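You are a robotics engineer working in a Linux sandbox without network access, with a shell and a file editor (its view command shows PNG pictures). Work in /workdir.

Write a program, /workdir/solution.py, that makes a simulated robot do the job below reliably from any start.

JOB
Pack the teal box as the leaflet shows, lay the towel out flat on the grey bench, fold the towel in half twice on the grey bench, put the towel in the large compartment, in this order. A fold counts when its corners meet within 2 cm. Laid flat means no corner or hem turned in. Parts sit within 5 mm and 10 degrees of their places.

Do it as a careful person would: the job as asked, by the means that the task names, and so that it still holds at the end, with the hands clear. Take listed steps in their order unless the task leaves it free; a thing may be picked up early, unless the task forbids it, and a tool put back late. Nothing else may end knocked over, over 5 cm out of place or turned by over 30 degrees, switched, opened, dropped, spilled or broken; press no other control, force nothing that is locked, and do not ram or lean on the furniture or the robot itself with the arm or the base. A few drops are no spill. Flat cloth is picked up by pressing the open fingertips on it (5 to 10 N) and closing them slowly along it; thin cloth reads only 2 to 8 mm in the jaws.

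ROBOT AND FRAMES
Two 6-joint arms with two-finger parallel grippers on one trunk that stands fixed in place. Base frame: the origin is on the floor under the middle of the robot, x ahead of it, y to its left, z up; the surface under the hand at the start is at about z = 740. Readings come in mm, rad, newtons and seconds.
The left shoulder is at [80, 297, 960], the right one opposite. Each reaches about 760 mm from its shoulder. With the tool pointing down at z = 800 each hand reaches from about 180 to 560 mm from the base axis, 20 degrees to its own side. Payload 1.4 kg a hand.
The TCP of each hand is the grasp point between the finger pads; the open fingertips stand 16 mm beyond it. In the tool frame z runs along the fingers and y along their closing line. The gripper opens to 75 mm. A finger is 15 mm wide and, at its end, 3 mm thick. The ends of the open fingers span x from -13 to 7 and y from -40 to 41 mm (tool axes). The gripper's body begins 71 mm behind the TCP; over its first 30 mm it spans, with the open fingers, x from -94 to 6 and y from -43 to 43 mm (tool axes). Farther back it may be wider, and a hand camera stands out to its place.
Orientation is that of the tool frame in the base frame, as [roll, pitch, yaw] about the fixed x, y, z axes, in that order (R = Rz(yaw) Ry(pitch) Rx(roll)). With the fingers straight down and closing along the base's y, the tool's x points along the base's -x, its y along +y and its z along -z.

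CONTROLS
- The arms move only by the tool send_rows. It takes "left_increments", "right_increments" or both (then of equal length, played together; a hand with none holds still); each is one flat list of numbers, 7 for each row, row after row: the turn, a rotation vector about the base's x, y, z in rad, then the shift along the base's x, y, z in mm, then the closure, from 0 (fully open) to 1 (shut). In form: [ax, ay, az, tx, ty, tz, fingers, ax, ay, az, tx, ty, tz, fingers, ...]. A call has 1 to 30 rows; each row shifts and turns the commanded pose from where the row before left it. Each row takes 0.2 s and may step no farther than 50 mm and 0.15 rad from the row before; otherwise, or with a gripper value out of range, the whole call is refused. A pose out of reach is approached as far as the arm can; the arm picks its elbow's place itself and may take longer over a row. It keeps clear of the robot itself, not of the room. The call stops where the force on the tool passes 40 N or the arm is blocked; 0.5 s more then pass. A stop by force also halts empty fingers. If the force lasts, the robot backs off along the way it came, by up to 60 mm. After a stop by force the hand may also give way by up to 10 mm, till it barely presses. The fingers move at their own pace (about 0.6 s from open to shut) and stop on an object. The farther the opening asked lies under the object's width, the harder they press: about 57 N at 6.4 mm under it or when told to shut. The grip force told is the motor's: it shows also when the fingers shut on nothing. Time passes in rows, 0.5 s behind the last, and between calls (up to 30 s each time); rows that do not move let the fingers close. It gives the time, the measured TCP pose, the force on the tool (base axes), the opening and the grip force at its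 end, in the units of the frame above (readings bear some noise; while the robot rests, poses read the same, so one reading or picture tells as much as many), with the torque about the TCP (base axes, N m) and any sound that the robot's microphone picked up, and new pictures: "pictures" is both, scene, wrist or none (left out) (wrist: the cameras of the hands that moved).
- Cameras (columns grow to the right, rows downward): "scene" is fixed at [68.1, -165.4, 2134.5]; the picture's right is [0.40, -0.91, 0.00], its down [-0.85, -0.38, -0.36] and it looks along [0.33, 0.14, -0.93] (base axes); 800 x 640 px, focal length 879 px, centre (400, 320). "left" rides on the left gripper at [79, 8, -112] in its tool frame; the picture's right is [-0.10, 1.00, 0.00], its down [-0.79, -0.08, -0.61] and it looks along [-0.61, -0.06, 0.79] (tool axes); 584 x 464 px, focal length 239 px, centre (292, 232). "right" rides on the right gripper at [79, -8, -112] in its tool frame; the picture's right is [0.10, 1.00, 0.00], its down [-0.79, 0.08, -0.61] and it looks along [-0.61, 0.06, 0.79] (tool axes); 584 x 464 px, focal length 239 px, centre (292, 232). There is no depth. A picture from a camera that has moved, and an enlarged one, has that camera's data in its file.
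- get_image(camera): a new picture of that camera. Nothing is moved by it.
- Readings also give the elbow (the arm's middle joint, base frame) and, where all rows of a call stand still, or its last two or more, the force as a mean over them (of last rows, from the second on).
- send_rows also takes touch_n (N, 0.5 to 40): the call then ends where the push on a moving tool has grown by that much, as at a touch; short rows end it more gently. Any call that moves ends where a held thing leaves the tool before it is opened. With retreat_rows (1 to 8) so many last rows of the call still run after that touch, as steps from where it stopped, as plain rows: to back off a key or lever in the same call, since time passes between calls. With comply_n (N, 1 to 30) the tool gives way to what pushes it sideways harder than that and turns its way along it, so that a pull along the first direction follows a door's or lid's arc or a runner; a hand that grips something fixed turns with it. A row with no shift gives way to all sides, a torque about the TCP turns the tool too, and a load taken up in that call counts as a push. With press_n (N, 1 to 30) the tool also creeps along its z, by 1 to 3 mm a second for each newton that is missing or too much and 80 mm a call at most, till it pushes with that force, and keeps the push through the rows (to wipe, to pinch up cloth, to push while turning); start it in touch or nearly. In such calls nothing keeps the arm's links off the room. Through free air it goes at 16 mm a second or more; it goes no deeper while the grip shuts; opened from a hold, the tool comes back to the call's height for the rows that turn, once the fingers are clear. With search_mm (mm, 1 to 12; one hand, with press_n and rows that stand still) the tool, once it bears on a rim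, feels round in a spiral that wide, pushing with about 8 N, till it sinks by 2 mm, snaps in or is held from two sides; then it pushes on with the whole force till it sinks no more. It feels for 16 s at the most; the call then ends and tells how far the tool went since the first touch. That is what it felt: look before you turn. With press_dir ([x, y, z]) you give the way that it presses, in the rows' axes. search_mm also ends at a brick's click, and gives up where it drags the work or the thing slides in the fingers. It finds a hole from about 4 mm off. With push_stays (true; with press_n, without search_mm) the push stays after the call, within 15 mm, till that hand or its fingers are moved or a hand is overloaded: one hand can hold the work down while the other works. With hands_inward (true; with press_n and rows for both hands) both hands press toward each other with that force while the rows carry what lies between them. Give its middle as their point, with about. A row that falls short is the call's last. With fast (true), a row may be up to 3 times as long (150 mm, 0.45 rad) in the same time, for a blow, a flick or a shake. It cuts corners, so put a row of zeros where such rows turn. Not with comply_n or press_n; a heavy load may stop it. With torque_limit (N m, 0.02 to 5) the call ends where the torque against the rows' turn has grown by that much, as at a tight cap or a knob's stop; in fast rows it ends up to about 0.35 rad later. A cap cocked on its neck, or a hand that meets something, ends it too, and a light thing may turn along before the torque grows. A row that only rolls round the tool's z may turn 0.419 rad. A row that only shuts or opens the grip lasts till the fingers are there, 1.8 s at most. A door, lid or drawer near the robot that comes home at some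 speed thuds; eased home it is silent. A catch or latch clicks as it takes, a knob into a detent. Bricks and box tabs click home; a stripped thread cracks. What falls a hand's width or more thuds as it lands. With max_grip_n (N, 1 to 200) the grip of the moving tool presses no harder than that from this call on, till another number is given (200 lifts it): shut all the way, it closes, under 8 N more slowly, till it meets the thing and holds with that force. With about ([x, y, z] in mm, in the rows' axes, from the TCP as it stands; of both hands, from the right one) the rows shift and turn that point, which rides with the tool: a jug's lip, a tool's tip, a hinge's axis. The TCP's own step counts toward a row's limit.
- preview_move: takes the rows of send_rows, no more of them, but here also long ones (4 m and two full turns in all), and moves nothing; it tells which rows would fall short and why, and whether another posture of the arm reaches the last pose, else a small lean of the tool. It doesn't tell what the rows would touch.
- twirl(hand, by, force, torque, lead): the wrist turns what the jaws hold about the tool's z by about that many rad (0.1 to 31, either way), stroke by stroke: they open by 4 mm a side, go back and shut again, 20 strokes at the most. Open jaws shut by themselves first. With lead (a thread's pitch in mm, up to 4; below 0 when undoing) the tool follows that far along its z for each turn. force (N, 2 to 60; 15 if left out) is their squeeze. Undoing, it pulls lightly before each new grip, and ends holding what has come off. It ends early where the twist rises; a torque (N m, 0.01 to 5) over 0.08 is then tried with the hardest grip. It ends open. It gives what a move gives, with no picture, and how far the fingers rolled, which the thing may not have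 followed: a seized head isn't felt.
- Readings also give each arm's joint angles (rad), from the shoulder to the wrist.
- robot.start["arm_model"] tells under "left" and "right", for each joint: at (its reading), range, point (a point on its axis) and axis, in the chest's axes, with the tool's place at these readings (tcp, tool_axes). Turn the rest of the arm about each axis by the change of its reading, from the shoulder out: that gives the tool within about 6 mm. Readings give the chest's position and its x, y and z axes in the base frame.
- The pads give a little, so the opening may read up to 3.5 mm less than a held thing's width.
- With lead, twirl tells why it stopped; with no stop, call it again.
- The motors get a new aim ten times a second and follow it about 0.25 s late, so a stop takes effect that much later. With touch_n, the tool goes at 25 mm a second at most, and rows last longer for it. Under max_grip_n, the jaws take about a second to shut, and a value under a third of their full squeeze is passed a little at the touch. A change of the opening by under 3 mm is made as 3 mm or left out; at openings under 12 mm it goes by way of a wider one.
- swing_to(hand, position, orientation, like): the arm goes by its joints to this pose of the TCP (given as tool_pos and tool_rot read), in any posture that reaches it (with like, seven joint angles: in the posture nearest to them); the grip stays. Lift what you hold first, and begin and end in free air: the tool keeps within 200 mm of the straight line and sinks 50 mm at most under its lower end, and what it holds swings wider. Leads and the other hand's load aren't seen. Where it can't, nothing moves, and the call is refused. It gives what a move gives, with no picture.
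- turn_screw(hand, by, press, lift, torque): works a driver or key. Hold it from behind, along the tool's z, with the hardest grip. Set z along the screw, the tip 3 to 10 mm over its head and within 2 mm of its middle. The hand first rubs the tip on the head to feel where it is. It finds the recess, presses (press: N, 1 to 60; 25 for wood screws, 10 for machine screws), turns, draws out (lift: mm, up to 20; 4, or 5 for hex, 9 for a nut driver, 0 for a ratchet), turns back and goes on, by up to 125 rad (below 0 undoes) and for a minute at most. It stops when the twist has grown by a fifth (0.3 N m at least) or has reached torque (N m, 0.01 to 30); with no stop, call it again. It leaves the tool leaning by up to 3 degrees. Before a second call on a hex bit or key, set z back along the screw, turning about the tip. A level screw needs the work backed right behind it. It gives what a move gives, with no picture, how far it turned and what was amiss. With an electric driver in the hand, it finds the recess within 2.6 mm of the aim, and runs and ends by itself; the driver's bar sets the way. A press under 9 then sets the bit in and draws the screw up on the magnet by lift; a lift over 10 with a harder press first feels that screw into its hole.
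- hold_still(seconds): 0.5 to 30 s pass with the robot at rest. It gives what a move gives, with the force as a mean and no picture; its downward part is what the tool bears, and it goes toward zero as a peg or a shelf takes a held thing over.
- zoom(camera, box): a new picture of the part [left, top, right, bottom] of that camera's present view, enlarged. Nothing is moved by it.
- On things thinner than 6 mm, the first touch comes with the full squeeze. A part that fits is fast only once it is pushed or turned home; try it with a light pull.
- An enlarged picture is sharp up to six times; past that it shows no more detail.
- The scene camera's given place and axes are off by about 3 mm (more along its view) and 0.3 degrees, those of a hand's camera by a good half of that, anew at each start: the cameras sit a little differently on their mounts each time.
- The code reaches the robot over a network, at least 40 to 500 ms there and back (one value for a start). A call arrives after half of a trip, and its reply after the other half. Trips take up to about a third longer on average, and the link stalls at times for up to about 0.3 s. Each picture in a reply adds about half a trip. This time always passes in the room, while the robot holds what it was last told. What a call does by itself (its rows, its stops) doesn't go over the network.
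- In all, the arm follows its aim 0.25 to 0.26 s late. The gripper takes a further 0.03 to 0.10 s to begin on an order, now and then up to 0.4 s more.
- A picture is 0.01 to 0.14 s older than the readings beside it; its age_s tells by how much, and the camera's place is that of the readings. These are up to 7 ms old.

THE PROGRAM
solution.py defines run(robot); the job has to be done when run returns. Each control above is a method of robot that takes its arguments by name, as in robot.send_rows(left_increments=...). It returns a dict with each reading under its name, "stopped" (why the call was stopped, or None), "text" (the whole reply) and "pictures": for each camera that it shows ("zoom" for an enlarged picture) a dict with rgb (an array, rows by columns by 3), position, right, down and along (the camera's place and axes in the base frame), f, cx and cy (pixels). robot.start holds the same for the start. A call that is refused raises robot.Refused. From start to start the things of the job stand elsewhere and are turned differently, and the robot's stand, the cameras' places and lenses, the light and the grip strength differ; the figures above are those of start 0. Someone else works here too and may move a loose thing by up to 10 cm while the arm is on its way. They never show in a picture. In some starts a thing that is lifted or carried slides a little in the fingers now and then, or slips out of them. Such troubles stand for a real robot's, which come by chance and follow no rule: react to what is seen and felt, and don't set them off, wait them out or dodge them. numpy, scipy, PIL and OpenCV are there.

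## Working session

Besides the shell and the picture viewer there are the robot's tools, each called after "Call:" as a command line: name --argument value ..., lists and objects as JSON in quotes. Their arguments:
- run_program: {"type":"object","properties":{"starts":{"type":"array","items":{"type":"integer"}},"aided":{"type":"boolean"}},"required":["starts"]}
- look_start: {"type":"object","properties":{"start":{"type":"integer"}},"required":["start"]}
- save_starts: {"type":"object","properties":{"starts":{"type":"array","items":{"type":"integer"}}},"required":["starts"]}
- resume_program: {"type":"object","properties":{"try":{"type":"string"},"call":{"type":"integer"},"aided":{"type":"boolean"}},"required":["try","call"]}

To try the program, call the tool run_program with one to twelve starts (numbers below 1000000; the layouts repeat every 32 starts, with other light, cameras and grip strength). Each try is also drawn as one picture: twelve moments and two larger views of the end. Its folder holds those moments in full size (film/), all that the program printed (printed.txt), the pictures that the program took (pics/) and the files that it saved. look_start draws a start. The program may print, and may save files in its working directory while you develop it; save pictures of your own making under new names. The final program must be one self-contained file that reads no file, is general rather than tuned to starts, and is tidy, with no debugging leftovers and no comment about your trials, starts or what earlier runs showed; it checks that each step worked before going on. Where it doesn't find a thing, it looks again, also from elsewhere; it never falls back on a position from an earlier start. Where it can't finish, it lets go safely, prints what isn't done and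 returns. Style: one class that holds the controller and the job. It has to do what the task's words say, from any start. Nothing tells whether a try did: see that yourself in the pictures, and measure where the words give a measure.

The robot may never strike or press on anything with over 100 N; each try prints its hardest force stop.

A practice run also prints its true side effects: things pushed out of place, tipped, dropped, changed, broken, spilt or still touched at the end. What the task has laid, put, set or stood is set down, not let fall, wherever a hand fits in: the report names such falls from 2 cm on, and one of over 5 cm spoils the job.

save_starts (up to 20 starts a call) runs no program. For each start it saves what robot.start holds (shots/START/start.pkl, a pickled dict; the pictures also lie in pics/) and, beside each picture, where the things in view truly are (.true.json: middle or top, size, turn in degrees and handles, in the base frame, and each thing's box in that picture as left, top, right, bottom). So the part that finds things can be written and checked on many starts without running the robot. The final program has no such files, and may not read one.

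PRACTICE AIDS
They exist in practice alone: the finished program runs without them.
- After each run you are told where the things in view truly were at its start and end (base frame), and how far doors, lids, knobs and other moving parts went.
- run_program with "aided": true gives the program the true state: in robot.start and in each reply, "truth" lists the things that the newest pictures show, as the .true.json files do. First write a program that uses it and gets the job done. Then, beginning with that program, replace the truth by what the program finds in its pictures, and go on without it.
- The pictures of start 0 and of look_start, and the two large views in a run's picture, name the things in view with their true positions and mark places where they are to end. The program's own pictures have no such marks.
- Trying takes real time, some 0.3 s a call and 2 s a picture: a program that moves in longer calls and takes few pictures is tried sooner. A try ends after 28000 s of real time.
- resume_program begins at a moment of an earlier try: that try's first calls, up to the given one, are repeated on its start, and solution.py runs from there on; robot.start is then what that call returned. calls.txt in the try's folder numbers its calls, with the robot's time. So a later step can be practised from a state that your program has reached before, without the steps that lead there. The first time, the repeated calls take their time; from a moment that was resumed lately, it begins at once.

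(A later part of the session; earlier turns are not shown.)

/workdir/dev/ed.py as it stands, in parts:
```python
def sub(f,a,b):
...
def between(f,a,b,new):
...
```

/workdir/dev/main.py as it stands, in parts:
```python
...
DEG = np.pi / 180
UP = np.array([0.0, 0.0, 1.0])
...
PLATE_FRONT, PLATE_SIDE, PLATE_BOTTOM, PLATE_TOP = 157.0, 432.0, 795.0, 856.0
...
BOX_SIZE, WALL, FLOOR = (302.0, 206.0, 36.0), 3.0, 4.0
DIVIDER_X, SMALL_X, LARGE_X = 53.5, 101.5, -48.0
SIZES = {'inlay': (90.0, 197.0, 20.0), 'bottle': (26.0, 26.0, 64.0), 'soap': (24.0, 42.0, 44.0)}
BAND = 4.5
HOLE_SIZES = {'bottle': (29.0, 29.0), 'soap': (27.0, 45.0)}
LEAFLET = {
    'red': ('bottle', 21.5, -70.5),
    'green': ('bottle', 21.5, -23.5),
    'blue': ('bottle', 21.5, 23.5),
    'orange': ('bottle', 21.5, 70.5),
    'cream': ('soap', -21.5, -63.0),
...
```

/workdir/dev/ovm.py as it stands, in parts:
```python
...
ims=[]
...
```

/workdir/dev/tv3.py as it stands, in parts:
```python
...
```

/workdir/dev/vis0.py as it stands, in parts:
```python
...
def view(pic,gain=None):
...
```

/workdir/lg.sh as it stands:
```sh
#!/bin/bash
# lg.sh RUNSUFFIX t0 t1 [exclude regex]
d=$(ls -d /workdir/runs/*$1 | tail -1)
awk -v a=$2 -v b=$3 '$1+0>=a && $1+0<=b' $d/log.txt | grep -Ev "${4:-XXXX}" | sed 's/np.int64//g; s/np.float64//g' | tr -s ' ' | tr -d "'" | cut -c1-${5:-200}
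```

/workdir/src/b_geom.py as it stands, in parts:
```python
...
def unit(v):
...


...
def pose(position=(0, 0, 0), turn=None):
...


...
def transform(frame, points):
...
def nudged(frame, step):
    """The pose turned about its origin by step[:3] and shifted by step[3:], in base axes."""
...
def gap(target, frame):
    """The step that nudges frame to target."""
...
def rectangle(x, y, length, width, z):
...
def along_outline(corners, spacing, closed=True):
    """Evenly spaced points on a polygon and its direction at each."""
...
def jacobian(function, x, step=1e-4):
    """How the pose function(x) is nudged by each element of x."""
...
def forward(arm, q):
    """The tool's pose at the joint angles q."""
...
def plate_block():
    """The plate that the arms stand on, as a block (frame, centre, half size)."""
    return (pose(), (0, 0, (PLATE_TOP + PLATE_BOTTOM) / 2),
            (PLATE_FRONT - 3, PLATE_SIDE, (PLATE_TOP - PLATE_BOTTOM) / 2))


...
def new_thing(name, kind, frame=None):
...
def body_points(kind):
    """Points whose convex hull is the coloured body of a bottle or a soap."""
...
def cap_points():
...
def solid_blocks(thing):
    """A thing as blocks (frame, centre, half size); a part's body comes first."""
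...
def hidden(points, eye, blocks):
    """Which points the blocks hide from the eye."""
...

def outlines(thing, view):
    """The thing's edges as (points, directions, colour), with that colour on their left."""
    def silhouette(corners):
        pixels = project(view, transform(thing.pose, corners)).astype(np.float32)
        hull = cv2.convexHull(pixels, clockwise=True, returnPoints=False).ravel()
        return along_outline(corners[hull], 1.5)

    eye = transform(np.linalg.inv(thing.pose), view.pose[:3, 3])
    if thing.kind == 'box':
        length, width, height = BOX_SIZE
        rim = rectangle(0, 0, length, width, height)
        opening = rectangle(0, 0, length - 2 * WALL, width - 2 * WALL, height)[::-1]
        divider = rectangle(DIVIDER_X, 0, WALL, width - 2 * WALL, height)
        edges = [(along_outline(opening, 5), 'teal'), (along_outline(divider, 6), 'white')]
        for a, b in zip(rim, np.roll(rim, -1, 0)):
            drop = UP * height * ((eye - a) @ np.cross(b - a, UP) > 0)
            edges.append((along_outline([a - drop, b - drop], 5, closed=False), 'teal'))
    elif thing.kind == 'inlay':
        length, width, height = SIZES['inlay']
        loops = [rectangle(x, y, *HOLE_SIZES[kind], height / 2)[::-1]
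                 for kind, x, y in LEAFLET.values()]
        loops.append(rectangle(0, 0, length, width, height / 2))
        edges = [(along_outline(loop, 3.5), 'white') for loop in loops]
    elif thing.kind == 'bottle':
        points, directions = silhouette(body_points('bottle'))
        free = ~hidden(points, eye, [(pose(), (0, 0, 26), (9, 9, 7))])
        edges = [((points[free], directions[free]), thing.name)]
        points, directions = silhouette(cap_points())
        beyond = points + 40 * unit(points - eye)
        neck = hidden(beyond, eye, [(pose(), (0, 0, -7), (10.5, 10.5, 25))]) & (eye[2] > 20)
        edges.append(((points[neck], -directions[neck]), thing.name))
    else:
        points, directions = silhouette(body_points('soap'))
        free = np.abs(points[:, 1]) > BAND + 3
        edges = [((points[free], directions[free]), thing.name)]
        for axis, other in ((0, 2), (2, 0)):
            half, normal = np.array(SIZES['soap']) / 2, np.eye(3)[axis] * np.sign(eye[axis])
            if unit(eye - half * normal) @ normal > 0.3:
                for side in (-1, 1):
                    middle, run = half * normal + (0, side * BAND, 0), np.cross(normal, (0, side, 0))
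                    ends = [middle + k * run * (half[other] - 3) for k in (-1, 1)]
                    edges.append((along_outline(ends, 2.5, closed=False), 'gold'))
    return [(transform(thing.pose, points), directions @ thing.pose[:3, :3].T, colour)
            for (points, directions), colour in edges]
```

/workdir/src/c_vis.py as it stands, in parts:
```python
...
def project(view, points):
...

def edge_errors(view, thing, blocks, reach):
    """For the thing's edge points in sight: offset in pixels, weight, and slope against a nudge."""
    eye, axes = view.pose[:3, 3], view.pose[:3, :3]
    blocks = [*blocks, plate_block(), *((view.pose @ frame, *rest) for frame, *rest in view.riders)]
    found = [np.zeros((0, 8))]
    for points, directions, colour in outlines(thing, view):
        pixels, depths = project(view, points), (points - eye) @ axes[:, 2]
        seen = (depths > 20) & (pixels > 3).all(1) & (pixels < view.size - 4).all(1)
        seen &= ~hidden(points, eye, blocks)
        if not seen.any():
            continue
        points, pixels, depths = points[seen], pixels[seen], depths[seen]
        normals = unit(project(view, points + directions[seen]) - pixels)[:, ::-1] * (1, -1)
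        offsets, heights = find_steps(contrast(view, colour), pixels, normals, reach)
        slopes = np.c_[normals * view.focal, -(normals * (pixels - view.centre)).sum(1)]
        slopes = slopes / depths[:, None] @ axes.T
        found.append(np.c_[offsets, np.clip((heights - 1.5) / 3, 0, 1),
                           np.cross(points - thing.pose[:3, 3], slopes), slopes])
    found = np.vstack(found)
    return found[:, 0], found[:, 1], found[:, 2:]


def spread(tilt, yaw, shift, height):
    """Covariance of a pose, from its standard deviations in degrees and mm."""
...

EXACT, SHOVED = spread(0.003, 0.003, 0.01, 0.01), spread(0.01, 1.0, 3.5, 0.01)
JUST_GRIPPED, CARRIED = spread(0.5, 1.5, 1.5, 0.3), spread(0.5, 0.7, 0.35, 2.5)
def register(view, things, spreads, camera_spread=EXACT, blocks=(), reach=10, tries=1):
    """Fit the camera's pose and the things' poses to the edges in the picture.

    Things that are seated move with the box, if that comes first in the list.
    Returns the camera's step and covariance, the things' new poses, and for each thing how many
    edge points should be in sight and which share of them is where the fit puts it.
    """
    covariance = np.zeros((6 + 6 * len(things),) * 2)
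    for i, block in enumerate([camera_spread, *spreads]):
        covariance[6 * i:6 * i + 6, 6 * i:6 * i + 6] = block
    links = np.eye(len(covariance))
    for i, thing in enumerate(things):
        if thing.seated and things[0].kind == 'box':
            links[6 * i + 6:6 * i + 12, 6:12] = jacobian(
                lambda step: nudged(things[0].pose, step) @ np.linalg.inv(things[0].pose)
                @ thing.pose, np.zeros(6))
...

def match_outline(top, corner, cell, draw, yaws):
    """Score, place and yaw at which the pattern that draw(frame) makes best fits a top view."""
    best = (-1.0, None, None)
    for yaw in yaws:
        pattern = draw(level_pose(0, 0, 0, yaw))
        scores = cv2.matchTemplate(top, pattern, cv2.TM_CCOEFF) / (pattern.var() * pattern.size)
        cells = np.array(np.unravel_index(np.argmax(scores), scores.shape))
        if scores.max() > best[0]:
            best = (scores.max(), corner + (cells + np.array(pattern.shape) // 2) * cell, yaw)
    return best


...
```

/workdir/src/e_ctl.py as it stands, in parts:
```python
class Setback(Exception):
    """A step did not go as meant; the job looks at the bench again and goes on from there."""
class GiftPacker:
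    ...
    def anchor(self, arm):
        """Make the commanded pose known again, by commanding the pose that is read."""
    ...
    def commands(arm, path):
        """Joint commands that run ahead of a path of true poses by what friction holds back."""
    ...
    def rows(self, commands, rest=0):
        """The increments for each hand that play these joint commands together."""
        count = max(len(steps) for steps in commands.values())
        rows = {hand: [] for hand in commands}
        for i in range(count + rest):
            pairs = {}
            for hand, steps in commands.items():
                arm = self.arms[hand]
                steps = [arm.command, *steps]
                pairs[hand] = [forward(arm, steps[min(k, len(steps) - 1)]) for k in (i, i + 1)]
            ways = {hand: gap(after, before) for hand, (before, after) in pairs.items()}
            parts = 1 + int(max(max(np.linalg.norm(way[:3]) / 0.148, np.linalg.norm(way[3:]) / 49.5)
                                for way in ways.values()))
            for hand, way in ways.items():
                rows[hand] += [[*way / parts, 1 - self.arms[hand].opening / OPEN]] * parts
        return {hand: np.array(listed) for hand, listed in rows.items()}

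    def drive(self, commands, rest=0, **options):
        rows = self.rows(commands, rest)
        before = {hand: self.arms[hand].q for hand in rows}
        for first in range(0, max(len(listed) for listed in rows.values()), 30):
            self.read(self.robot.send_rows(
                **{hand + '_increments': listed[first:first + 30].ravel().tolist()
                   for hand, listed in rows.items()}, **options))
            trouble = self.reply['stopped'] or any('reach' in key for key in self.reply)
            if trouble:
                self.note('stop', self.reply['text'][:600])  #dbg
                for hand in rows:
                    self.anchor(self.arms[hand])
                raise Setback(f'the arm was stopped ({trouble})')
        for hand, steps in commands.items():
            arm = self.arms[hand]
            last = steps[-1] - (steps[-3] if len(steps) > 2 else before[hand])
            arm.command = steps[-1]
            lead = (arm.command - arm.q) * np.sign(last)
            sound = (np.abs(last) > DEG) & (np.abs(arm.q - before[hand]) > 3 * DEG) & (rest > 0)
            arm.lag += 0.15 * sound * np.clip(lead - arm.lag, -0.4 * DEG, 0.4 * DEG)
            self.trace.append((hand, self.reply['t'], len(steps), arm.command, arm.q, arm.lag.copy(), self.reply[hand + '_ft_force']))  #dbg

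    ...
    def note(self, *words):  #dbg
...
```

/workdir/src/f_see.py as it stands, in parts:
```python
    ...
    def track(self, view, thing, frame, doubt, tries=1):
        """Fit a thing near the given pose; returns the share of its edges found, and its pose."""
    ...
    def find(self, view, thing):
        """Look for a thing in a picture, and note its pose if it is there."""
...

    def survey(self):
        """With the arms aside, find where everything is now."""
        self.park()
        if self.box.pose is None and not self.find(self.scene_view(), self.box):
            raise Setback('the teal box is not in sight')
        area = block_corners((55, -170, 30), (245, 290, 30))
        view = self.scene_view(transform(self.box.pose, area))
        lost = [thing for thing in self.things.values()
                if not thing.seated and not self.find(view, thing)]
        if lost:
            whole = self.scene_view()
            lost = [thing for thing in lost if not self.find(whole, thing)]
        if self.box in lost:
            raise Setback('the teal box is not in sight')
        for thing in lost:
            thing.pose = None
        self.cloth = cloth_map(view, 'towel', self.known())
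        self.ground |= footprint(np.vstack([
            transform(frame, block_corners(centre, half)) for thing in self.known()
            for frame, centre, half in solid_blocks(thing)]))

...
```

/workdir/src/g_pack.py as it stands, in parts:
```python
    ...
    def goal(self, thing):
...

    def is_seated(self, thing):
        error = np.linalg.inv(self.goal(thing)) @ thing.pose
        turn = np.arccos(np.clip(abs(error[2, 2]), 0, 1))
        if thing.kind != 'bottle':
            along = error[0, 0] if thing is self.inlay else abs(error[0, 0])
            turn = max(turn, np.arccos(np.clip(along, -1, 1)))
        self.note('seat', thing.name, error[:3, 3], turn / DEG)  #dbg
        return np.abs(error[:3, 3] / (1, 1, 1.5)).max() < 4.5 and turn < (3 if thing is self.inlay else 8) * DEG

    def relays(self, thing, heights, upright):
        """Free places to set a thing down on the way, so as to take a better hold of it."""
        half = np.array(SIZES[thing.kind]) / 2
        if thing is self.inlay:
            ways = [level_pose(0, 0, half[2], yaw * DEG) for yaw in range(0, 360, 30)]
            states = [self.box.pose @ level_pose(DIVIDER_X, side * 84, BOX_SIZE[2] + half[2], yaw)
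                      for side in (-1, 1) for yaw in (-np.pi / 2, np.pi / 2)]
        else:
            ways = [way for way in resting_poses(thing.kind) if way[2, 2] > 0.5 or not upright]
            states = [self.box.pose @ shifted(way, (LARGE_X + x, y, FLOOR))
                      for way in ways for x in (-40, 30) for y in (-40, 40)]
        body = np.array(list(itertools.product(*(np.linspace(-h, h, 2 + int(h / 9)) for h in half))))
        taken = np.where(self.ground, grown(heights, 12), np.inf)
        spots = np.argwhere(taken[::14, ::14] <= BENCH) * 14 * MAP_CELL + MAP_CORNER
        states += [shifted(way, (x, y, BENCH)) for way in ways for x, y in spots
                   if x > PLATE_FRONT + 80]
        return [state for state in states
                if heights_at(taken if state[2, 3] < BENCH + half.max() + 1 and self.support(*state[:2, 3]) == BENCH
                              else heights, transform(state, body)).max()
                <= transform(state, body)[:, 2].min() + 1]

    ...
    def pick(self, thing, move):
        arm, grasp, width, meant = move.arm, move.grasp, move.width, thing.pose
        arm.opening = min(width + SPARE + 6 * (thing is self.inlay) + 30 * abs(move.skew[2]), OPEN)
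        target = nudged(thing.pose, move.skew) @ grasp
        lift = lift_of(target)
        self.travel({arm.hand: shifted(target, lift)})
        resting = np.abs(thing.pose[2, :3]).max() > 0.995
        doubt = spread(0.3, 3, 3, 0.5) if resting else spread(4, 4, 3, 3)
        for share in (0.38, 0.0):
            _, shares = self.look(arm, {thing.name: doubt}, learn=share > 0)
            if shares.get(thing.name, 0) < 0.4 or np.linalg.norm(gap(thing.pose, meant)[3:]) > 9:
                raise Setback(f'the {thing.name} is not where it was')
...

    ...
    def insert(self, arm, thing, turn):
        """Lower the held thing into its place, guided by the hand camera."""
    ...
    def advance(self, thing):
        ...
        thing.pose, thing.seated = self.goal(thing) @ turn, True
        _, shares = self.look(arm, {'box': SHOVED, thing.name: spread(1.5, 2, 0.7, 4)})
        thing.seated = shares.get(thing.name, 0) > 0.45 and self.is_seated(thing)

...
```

```bash
cd /workdir; for s in 13 0; do grep "TRUE\|not in\|SETB" runs/018_start$s/log.txt | tr -s ' ' | cut -c1-60 | awk '{printf "%s; ", $0}'; echo; echo; done; ./lg.sh 018_start30 290 365 'track|look' 130 | head -50;  grep -A30 " stop " runs/018_start31/log.txt | head -3; ./lg.sh 018_start31 170 225 'track|^left|^right' 250
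```

```text
173 TRUE red [-1.93 0.32 -0.66] 772.0 0 0.07; 181 TRUE red [ 2.18 1.94 -1.44] 846.0 1 0.47; 184 TRUE red [ 1.69 1.84 -1.74] 820.0 0 0.5; 188 not in [-0. -0.01 1.58 0.61 0.49 42.32]; 190 TRUE red [ 2.27 1.44 -2.32] 805.0 2 1.18; 192 TRUE red [ 2.14 2.01 -1.89] 813.0 1 1.2; 204 TRUE red [ 1.46 1.41 -1.8 ] 779.0 0 0.43; 248 TRUE green [ 3.51 -0.48 -1.12] 840.0 1 0.83; 250 TRUE green [ 3.49 -0.55 -1.24] 817.0 0 0.44; 265 TRUE green [ 5.27 -0.65 -1.37] 781.0 1 0.61; 293 TRUE blue [-2.8 -2.53 -0.34] 772.0 0 0.42; 302 TRUE blue [ 3.74 -0.96 -1.49] 846.0 0 0.22; 304 TRUE blue [ 3.04 -0.95 -1.53] 820.0 0 0.27; 319 TRUE blue [ 3.53 -1.4 -1.95] 780.0 1 0.72; 344 TRUE orange [-0.07 -0.54 -1.06] 772.0 0 0.24; 351 TRUE orange [ 2.3 -0.33 -1.53] 848.0 1 0.22; 354 TRUE orange [ 2.9 -0.24 -1. ] 819.0 0 0.46; 369 TRUE orange [ 2.03 0.8 -1.92] 780.0 1 0.42; 387 SETBACK the cream is not where it was; 412 TRUE cream [-2.69 0.52 0.3 ] 762.0 0 0.35; 421 TRUE cream [ 0.66 -0.15 -0.38] 836.0 0 0.56; 423 TRUE cream [ 0.84 0.25 -0.83] 807.0 1 0.45; 429 TRUE cream [ 0.53 -0.06 -0.88] 770.0 1 0.58; 455 TRUE pink [-1.1 -1.2 0.25] 762.0 0 0.26; 462 SETBACK the arm was stopped (stopped in row 6 (left hand; 482 TRUE pink [-0.46 -0.17 -0.62] 752.0 90 89.57; 493 TRUE pink [-2.16 0.28 2.52] 826.0 1 0.62; 496 TRUE pink [-2.37 0.85 1.29] 774.0 0 0.26; 528 TRUE pink [-2.32 1.75 0.49] 762.0 0 0.57; 535 TRUE pink [ 1.23 0.58 -0.24] 833.0 0 0.87; 538 TRUE pink [ 1.49 0.37 -0.95] 809.0 0 0.39; 552 TRUE pink [ 2.69 -0.1 0.04] 768.0 1 0.19; 577 TRUE purple [-1.41 -1.34 0.02] 762.0 0 0.46; 585 TRUE purple [1.55 0.17 0.17] 833.0 1 0.39; 587 TRUE purple [ 2.02 -0.01 -0.32] 807.0 0 0.2; 594 TRUE purple [ 2.12 0.5 -0.09] 767.0 0 0.13; 

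169 not in [-0. -0.01 -0. 1.53 -2.26 70.65]; 210 TRUE red [-0.5 -0.68 -0.76] 772.0 0 0.4; 216 TRUE red [ 1.94 0.14 -1.16] 845.0 1 0.89; 218 TRUE red [ 1.39 0.56 -1.25] 818.0 1 0.46; 231 TRUE red [ 1.22 0.56 -1.16] 778.0 1 0.8; 263 TRUE green [ 2.17 2.51 -2.34] 846.0 1 0.92; 266 TRUE green [ 1.79 2.27 -2.41] 820.0 0 0.63; 276 TRUE green [ 2.32 1.58 -2.92] 780.0 0 0.4; 298 TRUE blue [-0.67 -0.39 -0.5 ] 772.0 0 0.61; 304 TRUE blue [ 1.04 -0.11 -0.6 ] 843.0 1 0.65; 306 TRUE blue [ 0.99 -0.69 -1.64] 818.0 1 0.77; 314 TRUE blue [ 0.44 -0.14 -1.1 ] 778.0 1 0.33; 336 TRUE orange [-1.33 0.82 0.16] 772.0 0 0.88; 342 TRUE orange [ 1.09 -0.38 -0.87] 843.0 1 1.12; 344 TRUE orange [ 0.83 -0.36 -0.08] 818.0 1 0.13; 357 TRUE orange [ 0.26 -0.61 -0.36] 776.0 1 0.56; 382 TRUE cream [-1.75 0.54 0.71] 762.0 0 0.3; 389 TRUE cream [-0.42 -0.67 -0.14] 835.0 0 0.23; 391 TRUE cream [-0.26 -0.71 -0.38] 806.0 1 0.64; 400 not in [-0.03 0. -3.13 0.75 2.07 39.41]; 401 TRUE cream [-0.53 -0.47 -0.65] 795.0 2 1.5; 403 TRUE cream [ 0.44 -0.41 -0.32] 804.0 1 0.75; 416 TRUE cream [ 0.59 -0.15 0.21] 768.0 0 0.27; 438 TRUE pink [-0.74 -1.1 0.45] 762.0 0 0.33; 444 TRUE pink [ 0.36 -0.51 0.25] 834.0 1 0.41; 446 TRUE pink [-0.11 -0.28 -0.22] 808.0 1 0.52; 452 TRUE pink [ 0.7 -0.27 0.7 ] 768.0 1 0.29; 474 TRUE purple [-0.37 -1.79 0.45] 762.0 0 0.46; 481 TRUE purple [ 2.22 -0.23 -1.26] 837.0 0 0.34; 483 TRUE purple [ 2.87 0.06 -1.13] 809.0 0 0.37; 489 TRUE purple [ 4.87 0.16 -1.15] 769.0 0 0.43; 

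290 stage (13,) [-2.07 -2.91 -1.29] [ 0.2 -0.7 0.4]
292 stage 0 [0.39 0.49 2.92] [-2. -2.4 1. ]
292 hold 81 0.68 [ 0.03 -0.15 0.03 -0.22 0.19 3.44] 24.8
292 TRUE orange [ 0.54 -0.72 2.56] 776.0 0 0.92
296 seat orange [0.95 0.7 6.77] 0.94
300 find orange 0.61
300 plan orange 2 0.52 [(left, 26, 0, [455.0, 494.0, 775.0], -1)]
300 preview every row is in reach
307 approach [-2.72 -1.1 -3.15]
307 SETBACK the orange is not where it was
314 plan orange 2 0.53 [(left, 26, 0, [455.0, 494.0, 775.0], -1)]
314 preview every row is in reach
320 approach [-0.2 -3.78 -2.64]
323 approach [-0.64 0.9 -1.47]
325 grip 24.7 32.9
325 hold 55 0.59 [-0.04 -0.13 -0.11 -1.59 1.91 -0.15] 24.7
325 slid? 38 0.79 [ 1.67 -10.6 -0.19 3.38 1.28 -0.18] 16.77 12.81
325 TRUE orange [-7.16 -0.85 4.87] 776.0 0 1.6
332 hold 94 0.47 [-0.13 -0.27 -0.03 0.27 -0.06 4.93] 24.7
332 slid? 100 0.79 [ 7.58 -8.59 -0.4 2.77 1.72 -3.31] 41.52 10.94
332 TRUE orange [-3.63 -4.36 1.92] 839.0 1 10.23
334 hold 99 0.81 [ 0. -0.12 -0.06 0.11 0.04 -0.51] 24.7
334 TRUE orange [-3.51 -3.72 2.43] 812.0 12 1.29
336 approach [-2.54 -0.24 -2.51]
338 approach [ 0.62 -0.11 -0.56]
340 stage (13,) [-0.62 0.59 0.1 ] [-0.6 0.1 1.1]
341 stage 0 [-1.94 0.05 4.08] [-1.1 -1.6 4. ]
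341 hold 62 0.71 [-0.08 0.05 -0.03 0.21 -0. 5.07] 24.7
341 TRUE orange [-3.63 -4.2 8.87] 777.0 12 1.39
341 not in [ 0.05 0. 2.62 -1.39 -0.42 10.27]
343 hold 99 0.8 [-0.23 -0.3 -0.04 0.08 0.09 -0.37] 24.7
343 TRUE orange [-2.87 -3.54 3.15] 797.0 13 2.56
345 hold 99 0.79 [-0.14 -0.14 -0.02 0.12 -0.02 -0.25] 24.7
345 TRUE orange [-2.42 -3.79 2.81] 811.0 12 1.66
347 approach [-1.85 -0.34 -3.99]
349 approach [-0.71 -1.02 0.65]
350 stage (13,) [-0.57 0.6 0.8 ] [0.1 0.3 1.8]
352 stage 0 [-1.66 -0.5 3.23] [-2.7 0.8 3.6]
352 hold 60 0.62 [-0.12 0.02 -0.05 0.01 0.23 4.97] 24.7
352 TRUE orange [-3.56 -3.46 8.37] 777.0 11 1.09
352 not in [ 0.04 0.01 2.61 -1.45 -0.64 9.77]
354 hold 99 0.81 [-0.14 -0.28 -0.04 0.08 0.1 -0.47] 24.7
354 TRUE orange [-3.27 -3.62 1.77] 798.0 13 2.26
356 hold 99 0.79 [-0.05 -0.24 -0.04 0.13 0.03 -0.63] 24.7
356 TRUE orange [-2.49 -4.12 2.14] 809.0 12 1.62
358 approach [ 0.42 -1.76 -1.87]
360 approach [-2.05 1.53 -1.09]
362 approach [-1.37 0.53 -1.4 ]
364 approach [ 3.25 -0.7 1.87]
235 stop t: 235.4
left_tool_pos: [181.8, 243.2, 815.4]
left_tool_rot: [-3.128, -0.459, 3.124]
172 look left [-0.68 0.06 0.19 0.01 0.79 4.25] {box: (121, 0.88), inlay: (119, 0.99), red: (115, 0.83), blue: (115, 0.94), orange: (121, 0.87), cream: (107, 0.99), pink: (164, 0.97), purple: (134, 0.9)}
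175 approach [ 1.3 -0.25 0.28]
175 look left [-0.69 0.08 0.05 -0.56 -0.15 3.34] {box: (114, 0.89), inlay: (71, 0.96), red: (113, 0.79), blue: (114, 0.93), orange: (121, 0.92), cream: (47, 1.0), pink: (160, 0.95), purple: (135, 0.95)}
177 approach [2.1 0.91 0.71]
179 grip 25.0 32.0
179 hold 95 0.81 [-0.39 0.04 -0.4 0.92 0.31 -0.12] 25.0
179 look left [-0.49 -0.21 -0.04 -1.58 -0.57 3.49] {box: (102, 0.86), inlay: (45, 0.72), blue: (31, 1.0), orange: (117, 0.97), cream: (8, 1.0), pink: (164, 0.99), purple: (164, 0.96)}
179 TRUE red [-1.35 -1.91 7.65] 772.0 0 0.56
185 hold 93 0.99 [-0.44 -0.36 -0.01 0.15 -0.1 -0.87] 25.0
185 look left [-0.51 0.55 -0.14 0.21 -2.13 -0.88] {box: (158, 0.98), inlay: (300, 0.99), blue: (85, 0.87), pink: (133, 0.74)}
185 TRUE red [0.48 1.18 0.49] 840.0 1 1.42
187 hold 94 1.0 [-0.47 -0.21 -0.04 0.12 -0.08 -1.11] 25.0
187 look left [-0.4 0.63 -0.04 0.07 -2.31 -1.24] {box: (152, 0.97), inlay: (296, 0.96), blue: (49, 1.0), pink: (133, 0.68)}
187 TRUE red [0.49 0.7 0.99] 816.0 1 0.64
189 approach [-0.67 -0.94 -1.33]
191 stage (13,) [ 0.22 -1.33 0.81] [ 0.1 0.5 -0.4]
193 stage 0 [-0. -0.93 1.53] [-0.1 -0.7 0.5]
193 hold 50 0.88 [ 0. -0.05 -0.06 0.1 0.23 -1.31] 25.0
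193 look left [-0.76 0.77 -0.22 -0.81 -1.66 -0.82] {box: (137, 0.91), inlay: (253, 0.83), blue: (15, 1.0), pink: (133, 0.77)}
193 TRUE red [-0.37 0.1 0.7 ] 777.0 1 0.81
198 look left [-0.6 0.81 -0.26 -0.9 -1.66 -0.04] {box: (165, 0.91), inlay: (286, 0.97), red: (67, 0.79), blue: (99, 0.84), pink: (133, 0.85)}
198 seat red [-0.51 -1.37 -0.26] 1.06
203 find green 0.52
203 find green 0.5
203 plan green 2 1.73 [(left, 21, 0, [461.0, 359.0, 768.0], 0)]
203 preview left hand would fall short: row 10 (row 10: the arm would meet the robots body; short by 71.0 mm and 0.0 rad; no clear posture reaches the last pose from here)
203 plan green 2 2.9 [(left, 16, 0, [461.0, 359.0, 768.0], 0)]
203 preview left hand would fall short: row 11 (row 11: the arm would meet the robots body; short by 4.0 mm and 0.0 rad; another posture of the arm reaches the last pose)
203 plan green 2 2.92 [(left, 15, 0, [461.0, 359.0, 768.0], 0)]
203 preview left hand would fall short: row 11 (row 11: the arm would meet the robots body; short by 11.0 mm and 0.0 rad; another posture of the arm reaches the last pose)
203 plan green 2 3.7 [(left, 18, 0, [461.0, 359.0, 768.0], 0)]
203 preview left hand would fall short: row 10 (row 10: the arm would meet the robots body; short by 13.0 mm and 0.0 rad; no clear posture reaches the last pose from here; it does with the tool turned by [0.175, 0.175, -0.052] rad about the base axes
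203 plan green 2 3.79 [(left, 17, 0, [461.0, 359.0, 768.0], 0)]
203 preview every row is in reach
211 look left [-0.64 -0.46 -0.1 -1.03 -1.9 0.96] {box: (186, 0.92), green: (85, 0.88), orange: (129, 0.91), cream: (15, 1.0), pink: (8, 0.02), purple: (50, 0.94)}
214 approach [ 1.2 -1.42 0.11]
214 look left [-0.36 -0.37 -0.23 -0.12 -1.84 1.49] {box: (120, 0.96), green: (127, 0.38), orange: (117, 0.89), purple: (10, 0.9)}
214 SETBACK the green is not where it was
223 find green 0.49
223 find green 0.51
223 plan green 2 1.72 [(left, 21, 0, [461.0, 359.0, 768.0], 0)]
223 preview left hand would fall short: row 10 (row 10: the arm would meet the robots body; short by 71.0 mm and 0.0 rad; no clear posture reaches the last pose from here)
223 plan green 2 2.9 [(left, 16, 0, [461.0, 359.0, 768.0], 0)]
223 preview every row is in reach
```

```bash
cd /workdir; python dev/ovm.py 018_start30 284 292 296 325 332 341; cp dev/t.jpg dev/t2.jpg; python dev/ovm.py 018_start31 211 214 233;  python -c "
import cv2,numpy as np
cv2.imwrite('dev/t.jpg',np.uint8(255*(np.vstack([cv2.imread('dev/t2.jpg'),cv2.imread('dev/t.jpg')])/255)**.75)[::1,::1])"; grep -i "reach\|short" runs/018_start31/calls.txt | tail -2 | cut -c1-600
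```

```text
(no output)
```

View /workdir/dev/t.jpg

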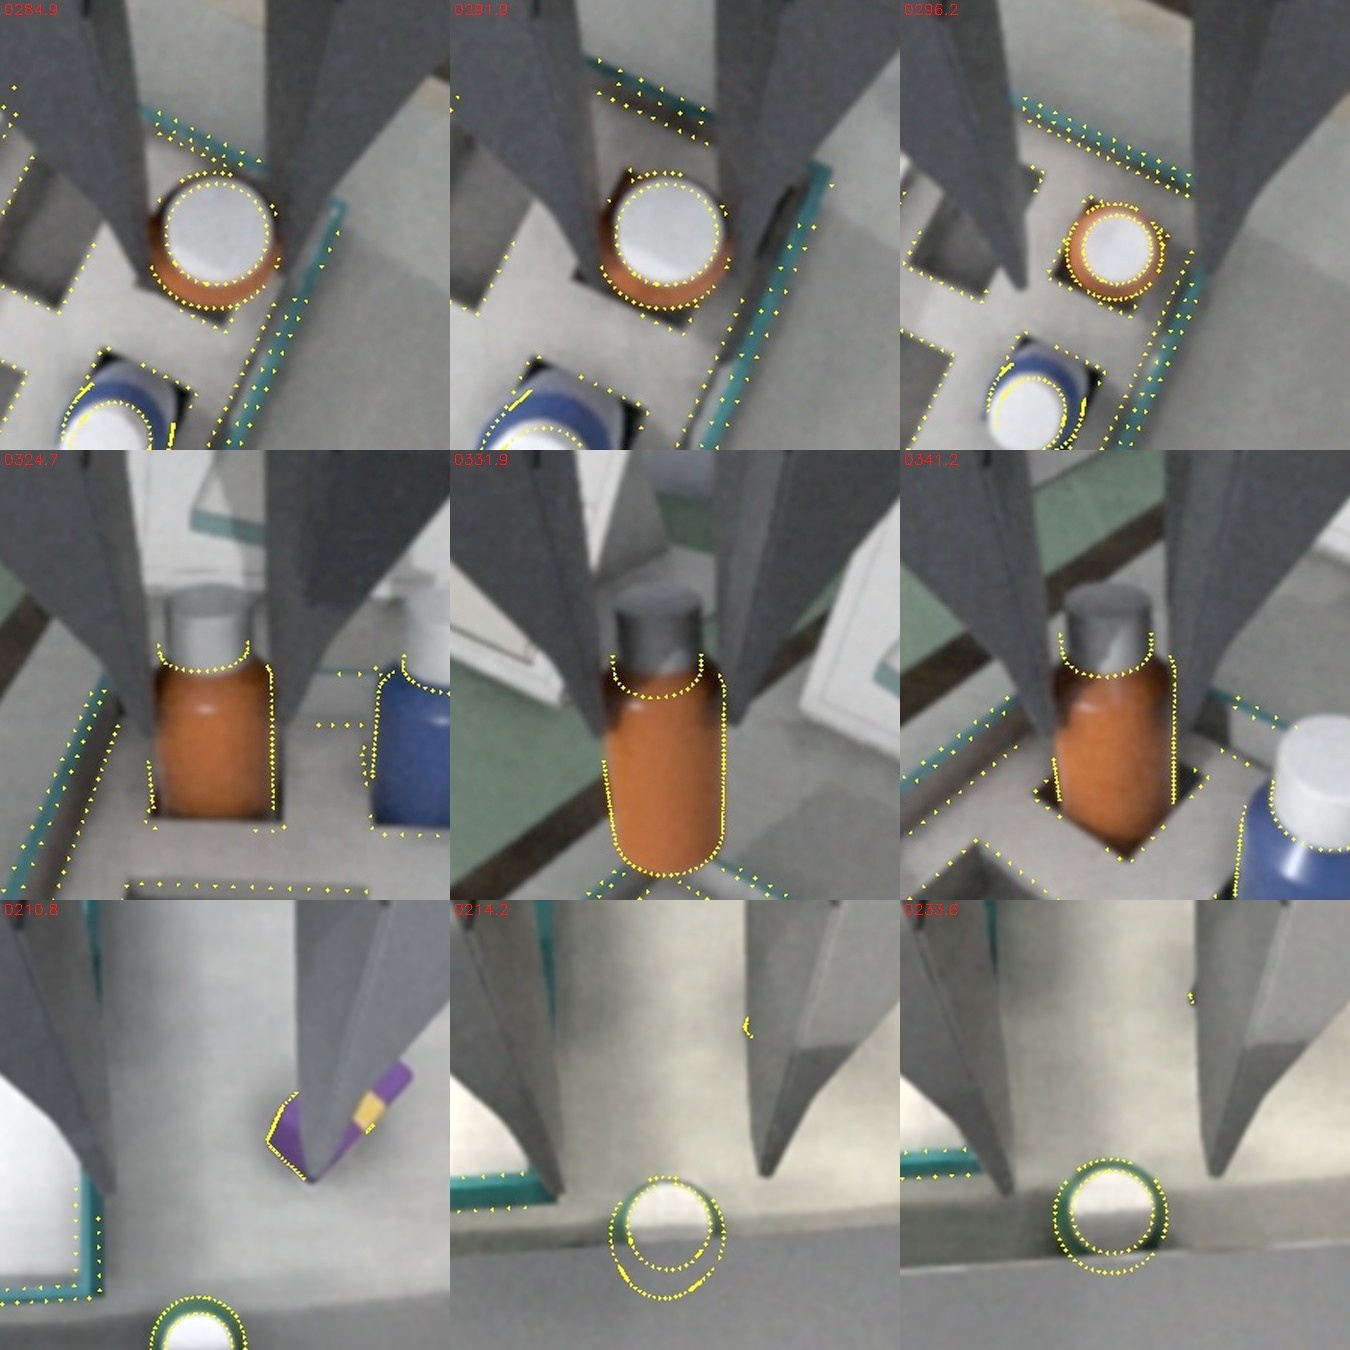

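```bash
cd /workdir; cat > /tmp/p5.py <<'E'
import sys; sys.path.insert(0,'/workdir/dev')
from ed import *
sub('b_geom.py',"(PLATE_FRONT - 3, PLATE_SIDE","(PLATE_FRONT + 3, PLATE_SIDE")
between('b_geom.py',"def outlines(",None,'''def outlines(thing, view):
    """The thing's edges in groups (points, directions, colour), with that colour on their left."""
    def silhouette(corners):
        pixels = project(view, transform(thing.pose, corners)).astype(np.float32)
        hull = cv2.convexHull(pixels, clockwise=True, returnPoints=False).ravel()
        return np.hstack(along_outline(corners[hull], 1.5))

    def lines(polygons, spacing):
        return np.vstack([np.zeros((0, 6))] + [
            np.hstack(along_outline(corners, spacing, len(corners) > 2)) for corners in polygons])

    eye = transform(np.linalg.inv(thing.pose), view.pose[:3, 3])
    if thing.kind == 'box':
        length, width, height = BOX_SIZE
        rim = rectangle(0, 0, length, width, height)
        teal = [rectangle(0, 0, length - 2 * WALL, width - 2 * WALL, height)[::-1]]
        teal += [np.array([a, b]) - UP * height * ((eye - a) @ np.cross(b - a, UP) > 0)
                 for a, b in zip(rim, np.roll(rim, -1, 0))]
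        divider = rectangle(DIVIDER_X, 0, WALL, width - 2 * WALL, height)
        groups = [(lines(teal, 5), 'teal'), (lines([divider], 6), 'white')]
    elif thing.kind == 'inlay':
        length, width, height = SIZES['inlay']
        loops = [rectangle(x, y, *HOLE_SIZES[kind], height / 2)[::-1]
                 for kind, x, y in LEAFLET.values()]
        groups = [(lines(loops + [rectangle(0, 0, length, width, height / 2)], 3.5), 'white')]
    elif thing.kind == 'bottle':
        body, cap = silhouette(body_points('bottle')), silhouette(cap_points())
        free = ~hidden(body[:, :3], eye, [(pose(), (0, 0, 26), (9, 9, 7))])
        beyond = cap[:, :3] + 40 * unit(cap[:, :3] - eye)
        neck = hidden(beyond, eye, [(pose(), (0, 0, -7), (10.5, 10.5, 25))]) & (eye[2] > 20)
        groups = [(body[free], thing.name), (cap[neck] * (1, 1, 1, -1, -1, -1), thing.name)]
    else:
        body, half, band = silhouette(body_points('soap')), np.array(SIZES['soap']) / 2, []
        for axis, side in itertools.product((0, 2), (-1, 1)):
            normal = np.eye(3)[axis] * np.sign(eye[axis])
            if unit(eye - half * normal) @ normal > 0.3:
                run = np.cross(normal, (0, side, 0)) * (half[2 - axis] - 3)
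                band.append(half * normal + (0, side * BAND, 0) + np.array([-run, run]))
        groups = [(body[np.abs(body[:, 1]) > BAND + 3], thing.name), (lines(band, 2.5), 'gold')]
    return [(transform(thing.pose, edges[:, :3]), edges[:, 3:] @ thing.pose[:3, :3].T, colour)
            for edges, colour in groups]
''')
between('c_vis.py',"def edge_errors(","        pixels, depths = project",'''def edge_errors(view, thing, blocks, reach):
    """For the thing's edge points in sight: offset in pixels, weight, and slopes.

    The slopes are those against a nudge and against the bloom of each group of edges.
    """
    eye, axes = view.pose[:3, 3], view.pose[:3, :3]
    blocks = [*blocks, plate_block(), *((view.pose @ frame, *rest) for frame, *rest in view.riders)]
    found = [np.zeros((0, 10))]
    for bloom, (points, directions, colour) in zip(np.eye(2), outlines(thing, view)):
''')
sub('c_vis.py',"np.cross(points - thing.pose[:3, 3], slopes), slopes])","np.cross(points - thing.pose[:3, 3], slopes), slopes,\n                           np.tile(bloom, (len(points), 1))])")
between('c_vis.py',"    covariance = np.zeros((6 + 6 * len(things)","def match_outline",'''    size = 6 + 8 * len(things)
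    covariance, links = np.eye(size) * BLOOM ** 2, np.eye(size)
    slots = [np.arange(6 + 8 * i, 14 + 8 * i) for i in range(len(things))]
    covariance[:6, :6] = camera_spread
    for thing, slot, block in zip(things, slots, spreads):
        covariance[np.ix_(slot[:6], slot[:6])] = block
        if thing.seated and things[0].kind == 'box':
            inside = np.linalg.inv(things[0].pose) @ thing.pose
            links[slot[:6], 6:12] = jacobian(lambda step: nudged(things[0].pose, step) @ inside,
                                             np.zeros(6))
    covariance = links @ covariance @ links.T
    prior, scatter = np.linalg.inv(covariance), np.linalg.cholesky(covariance)
    random, best = np.random.default_rng(0), None
    for attempt in range(tries):
        x = scatter @ random.standard_normal(size) * (attempt > 0)
        for radius in np.geomspace(reach, 2, 7):
            moved = Record(**{**vars(view), 'pose': nudged(view.pose, x[:6])})
            bodies = [new_thing(thing.name, thing.kind, nudged(thing.pose, x[slot[:6]]))
                      for thing, slot in zip(things, slots)]
            errors = []
            for body, slot in zip(bodies, slots):
                others = [b for other in bodies if other is not body for b in solid_blocks(other)]
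                offsets, weights, slopes = edge_errors(moved, body, others + list(blocks), radius)
                rows, shifts = np.zeros((len(offsets), size)), slopes[:, 3:6]
                lever = body.pose[:3, 3] - moved.pose[:3, 3]
                rows[:, slot] = slopes
                rows[:, :6] = -np.c_[slopes[:, :3] + np.cross(lever, shifts), shifts]
                errors.append((offsets - slopes[:, 6:] @ x[slot[6:]], weights, rows))
            offsets, weights, rows = (np.concatenate(part) for part in zip(*errors))
            step = np.zeros(size)
            for _ in range(4):
                trust = 0.4 * weights / (1 + ((offsets - rows @ step) / (radius / 3)) ** 2)
                information = prior + rows.T @ (rows * trust[:, None])
                step = np.linalg.solve(information, rows.T @ (trust * offsets) - prior @ x)
            x = x + step
        hits = np.array([(w * (np.abs(o - r @ step) < 1.2)).sum() for o, w, r in errors])
        counts = np.array([len(o) for o, _, _ in errors])
        score = hits.sum() - 0.3 * counts.sum() - x @ prior @ x
        if best is None or score > best.score:
            best = Record(score=score, step=x[:6], covariance=np.linalg.inv(information)[:6, :6],
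                          poses=[nudged(t.pose, x[slot[:6]]) for t, slot in zip(things, slots)],
                          counts=counts, shares=hits / np.maximum(counts, 1))
    return best


''')
sub('c_vis.py',"EXACT, SHOVED =","BLOOM = 0.4\nEXACT, SHOVED =")
between('e_ctl.py',"            trouble = self.reply","        for hand, steps in commands.items():\n            arm = self.arms[hand]\n            last",'''            if self.reply['stopped'] or any('reach' in key for key in self.reply):
                self.note('stop', self.reply['stopped'], [(k, v) for k, v in self.reply.items() if 'reach' in k])  #dbg
                trouble = self.reply['stopped']
                for hand, steps in commands.items():
                    arm = self.arms[hand]
                    self.anchor(arm)
                    if np.linalg.norm(gap(forward(arm, steps[-1]), forward(arm, arm.q))[3:]) > 25:
                        trouble = trouble or 'out of reach'
                if trouble:
                    raise Setback(f'the arm was stopped: {trouble}')
                return
''')
sub('g_pack.py',"if shares.get(thing.name, 0) < 0.4 or","if shares.get(thing.name, 0) < 0.3 + share / 3 or")
between('g_pack.py',"    def is_seated","    def relays",'''    def is_seated(self, thing):
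        """Whether a thing is in its recess; a part that is halfway in slides home by itself."""
        error = np.linalg.inv(self.goal(thing)) @ thing.pose
        turn = np.arccos(np.clip(abs(error[2, 2]), 0, 1))
        if thing.kind != 'bottle':
            along = error[0, 0] if thing is self.inlay else abs(error[0, 0])
            turn = max(turn, np.arccos(np.clip(along, -1, 1)))
        self.note('seat', thing.name, error[:3, 3], turn / DEG)  #dbg
        height, angle = (5, 3 * DEG) if thing is self.inlay else (10, 8 * DEG)
        return np.hypot(*error[:2, 3]) < 4.5 and abs(error[2, 3]) < height and turn < angle

''')
sub('g_pack.py',"shares.get(thing.name, 0) > 0.45 and self.is_seated","shares.get(thing.name, 0) > 0.35 and self.is_seated")
sub('g_pack.py',"spread(1.5, 2, 0.7, 4)})","spread(1.5, 2, 0.7, 3)})")
sub('f_see.py','''        lost = [thing for thing in self.things.values()
                if not thing.seated and not self.find(view, thing)]
''','''        lost = []
        for thing in self.things.values():
            if not self.confirm(view, thing) and not self.find(view, thing):
                lost += [] if thing.seated else [thing]
            elif thing.seated:
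                thing.seated = self.is_seated(thing)
''')
sub('f_see.py',"    def survey(self):",'''    def confirm(self, view, thing):
        """Whether the picture shows a thing in its place."""
        if thing is self.box or not (thing is self.inlay or self.inlay.seated):
            return False
        share, frame = self.track(view, thing, self.goal(thing), spread(0.01, 1, 1, 0.01))
        if share > (0.5 if thing.seated else 0.8):
            thing.pose, thing.seated = frame, True
        return share > (0.5 if thing.seated else 0.8)

    def survey(self):''')
E
python /tmp/p5.py && ./build.sh && python dev/tv3.py | tail -7; ./mk.sh main
```

```text
   red 29 [0.43 0.46 0.13 0.97] [0.33 0.27 0.09 0.97]
   green 30 [0.65 0.62 0.14 0.97] [0.24 0.38 0.11 0.98]
   blue 30 [0.69 0.5  0.14 0.97] [0.28 0.3  0.05 0.98]
   orange 32 [0.51 0.73 0.12 0.98] [0.27 0.31 0.06 1.  ]
   cream 28 [0.76 0.69 1.43 0.96] [0.2  0.44 0.64 0.99]
   pink 31 [0.43 0.44 0.58 0.99] [0.24 0.21 0.41 1.  ]
   purple 29 [0.36 0.3  0.47 0.97] [0.25 0.2  0.35 0.99]
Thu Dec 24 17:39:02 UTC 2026
```

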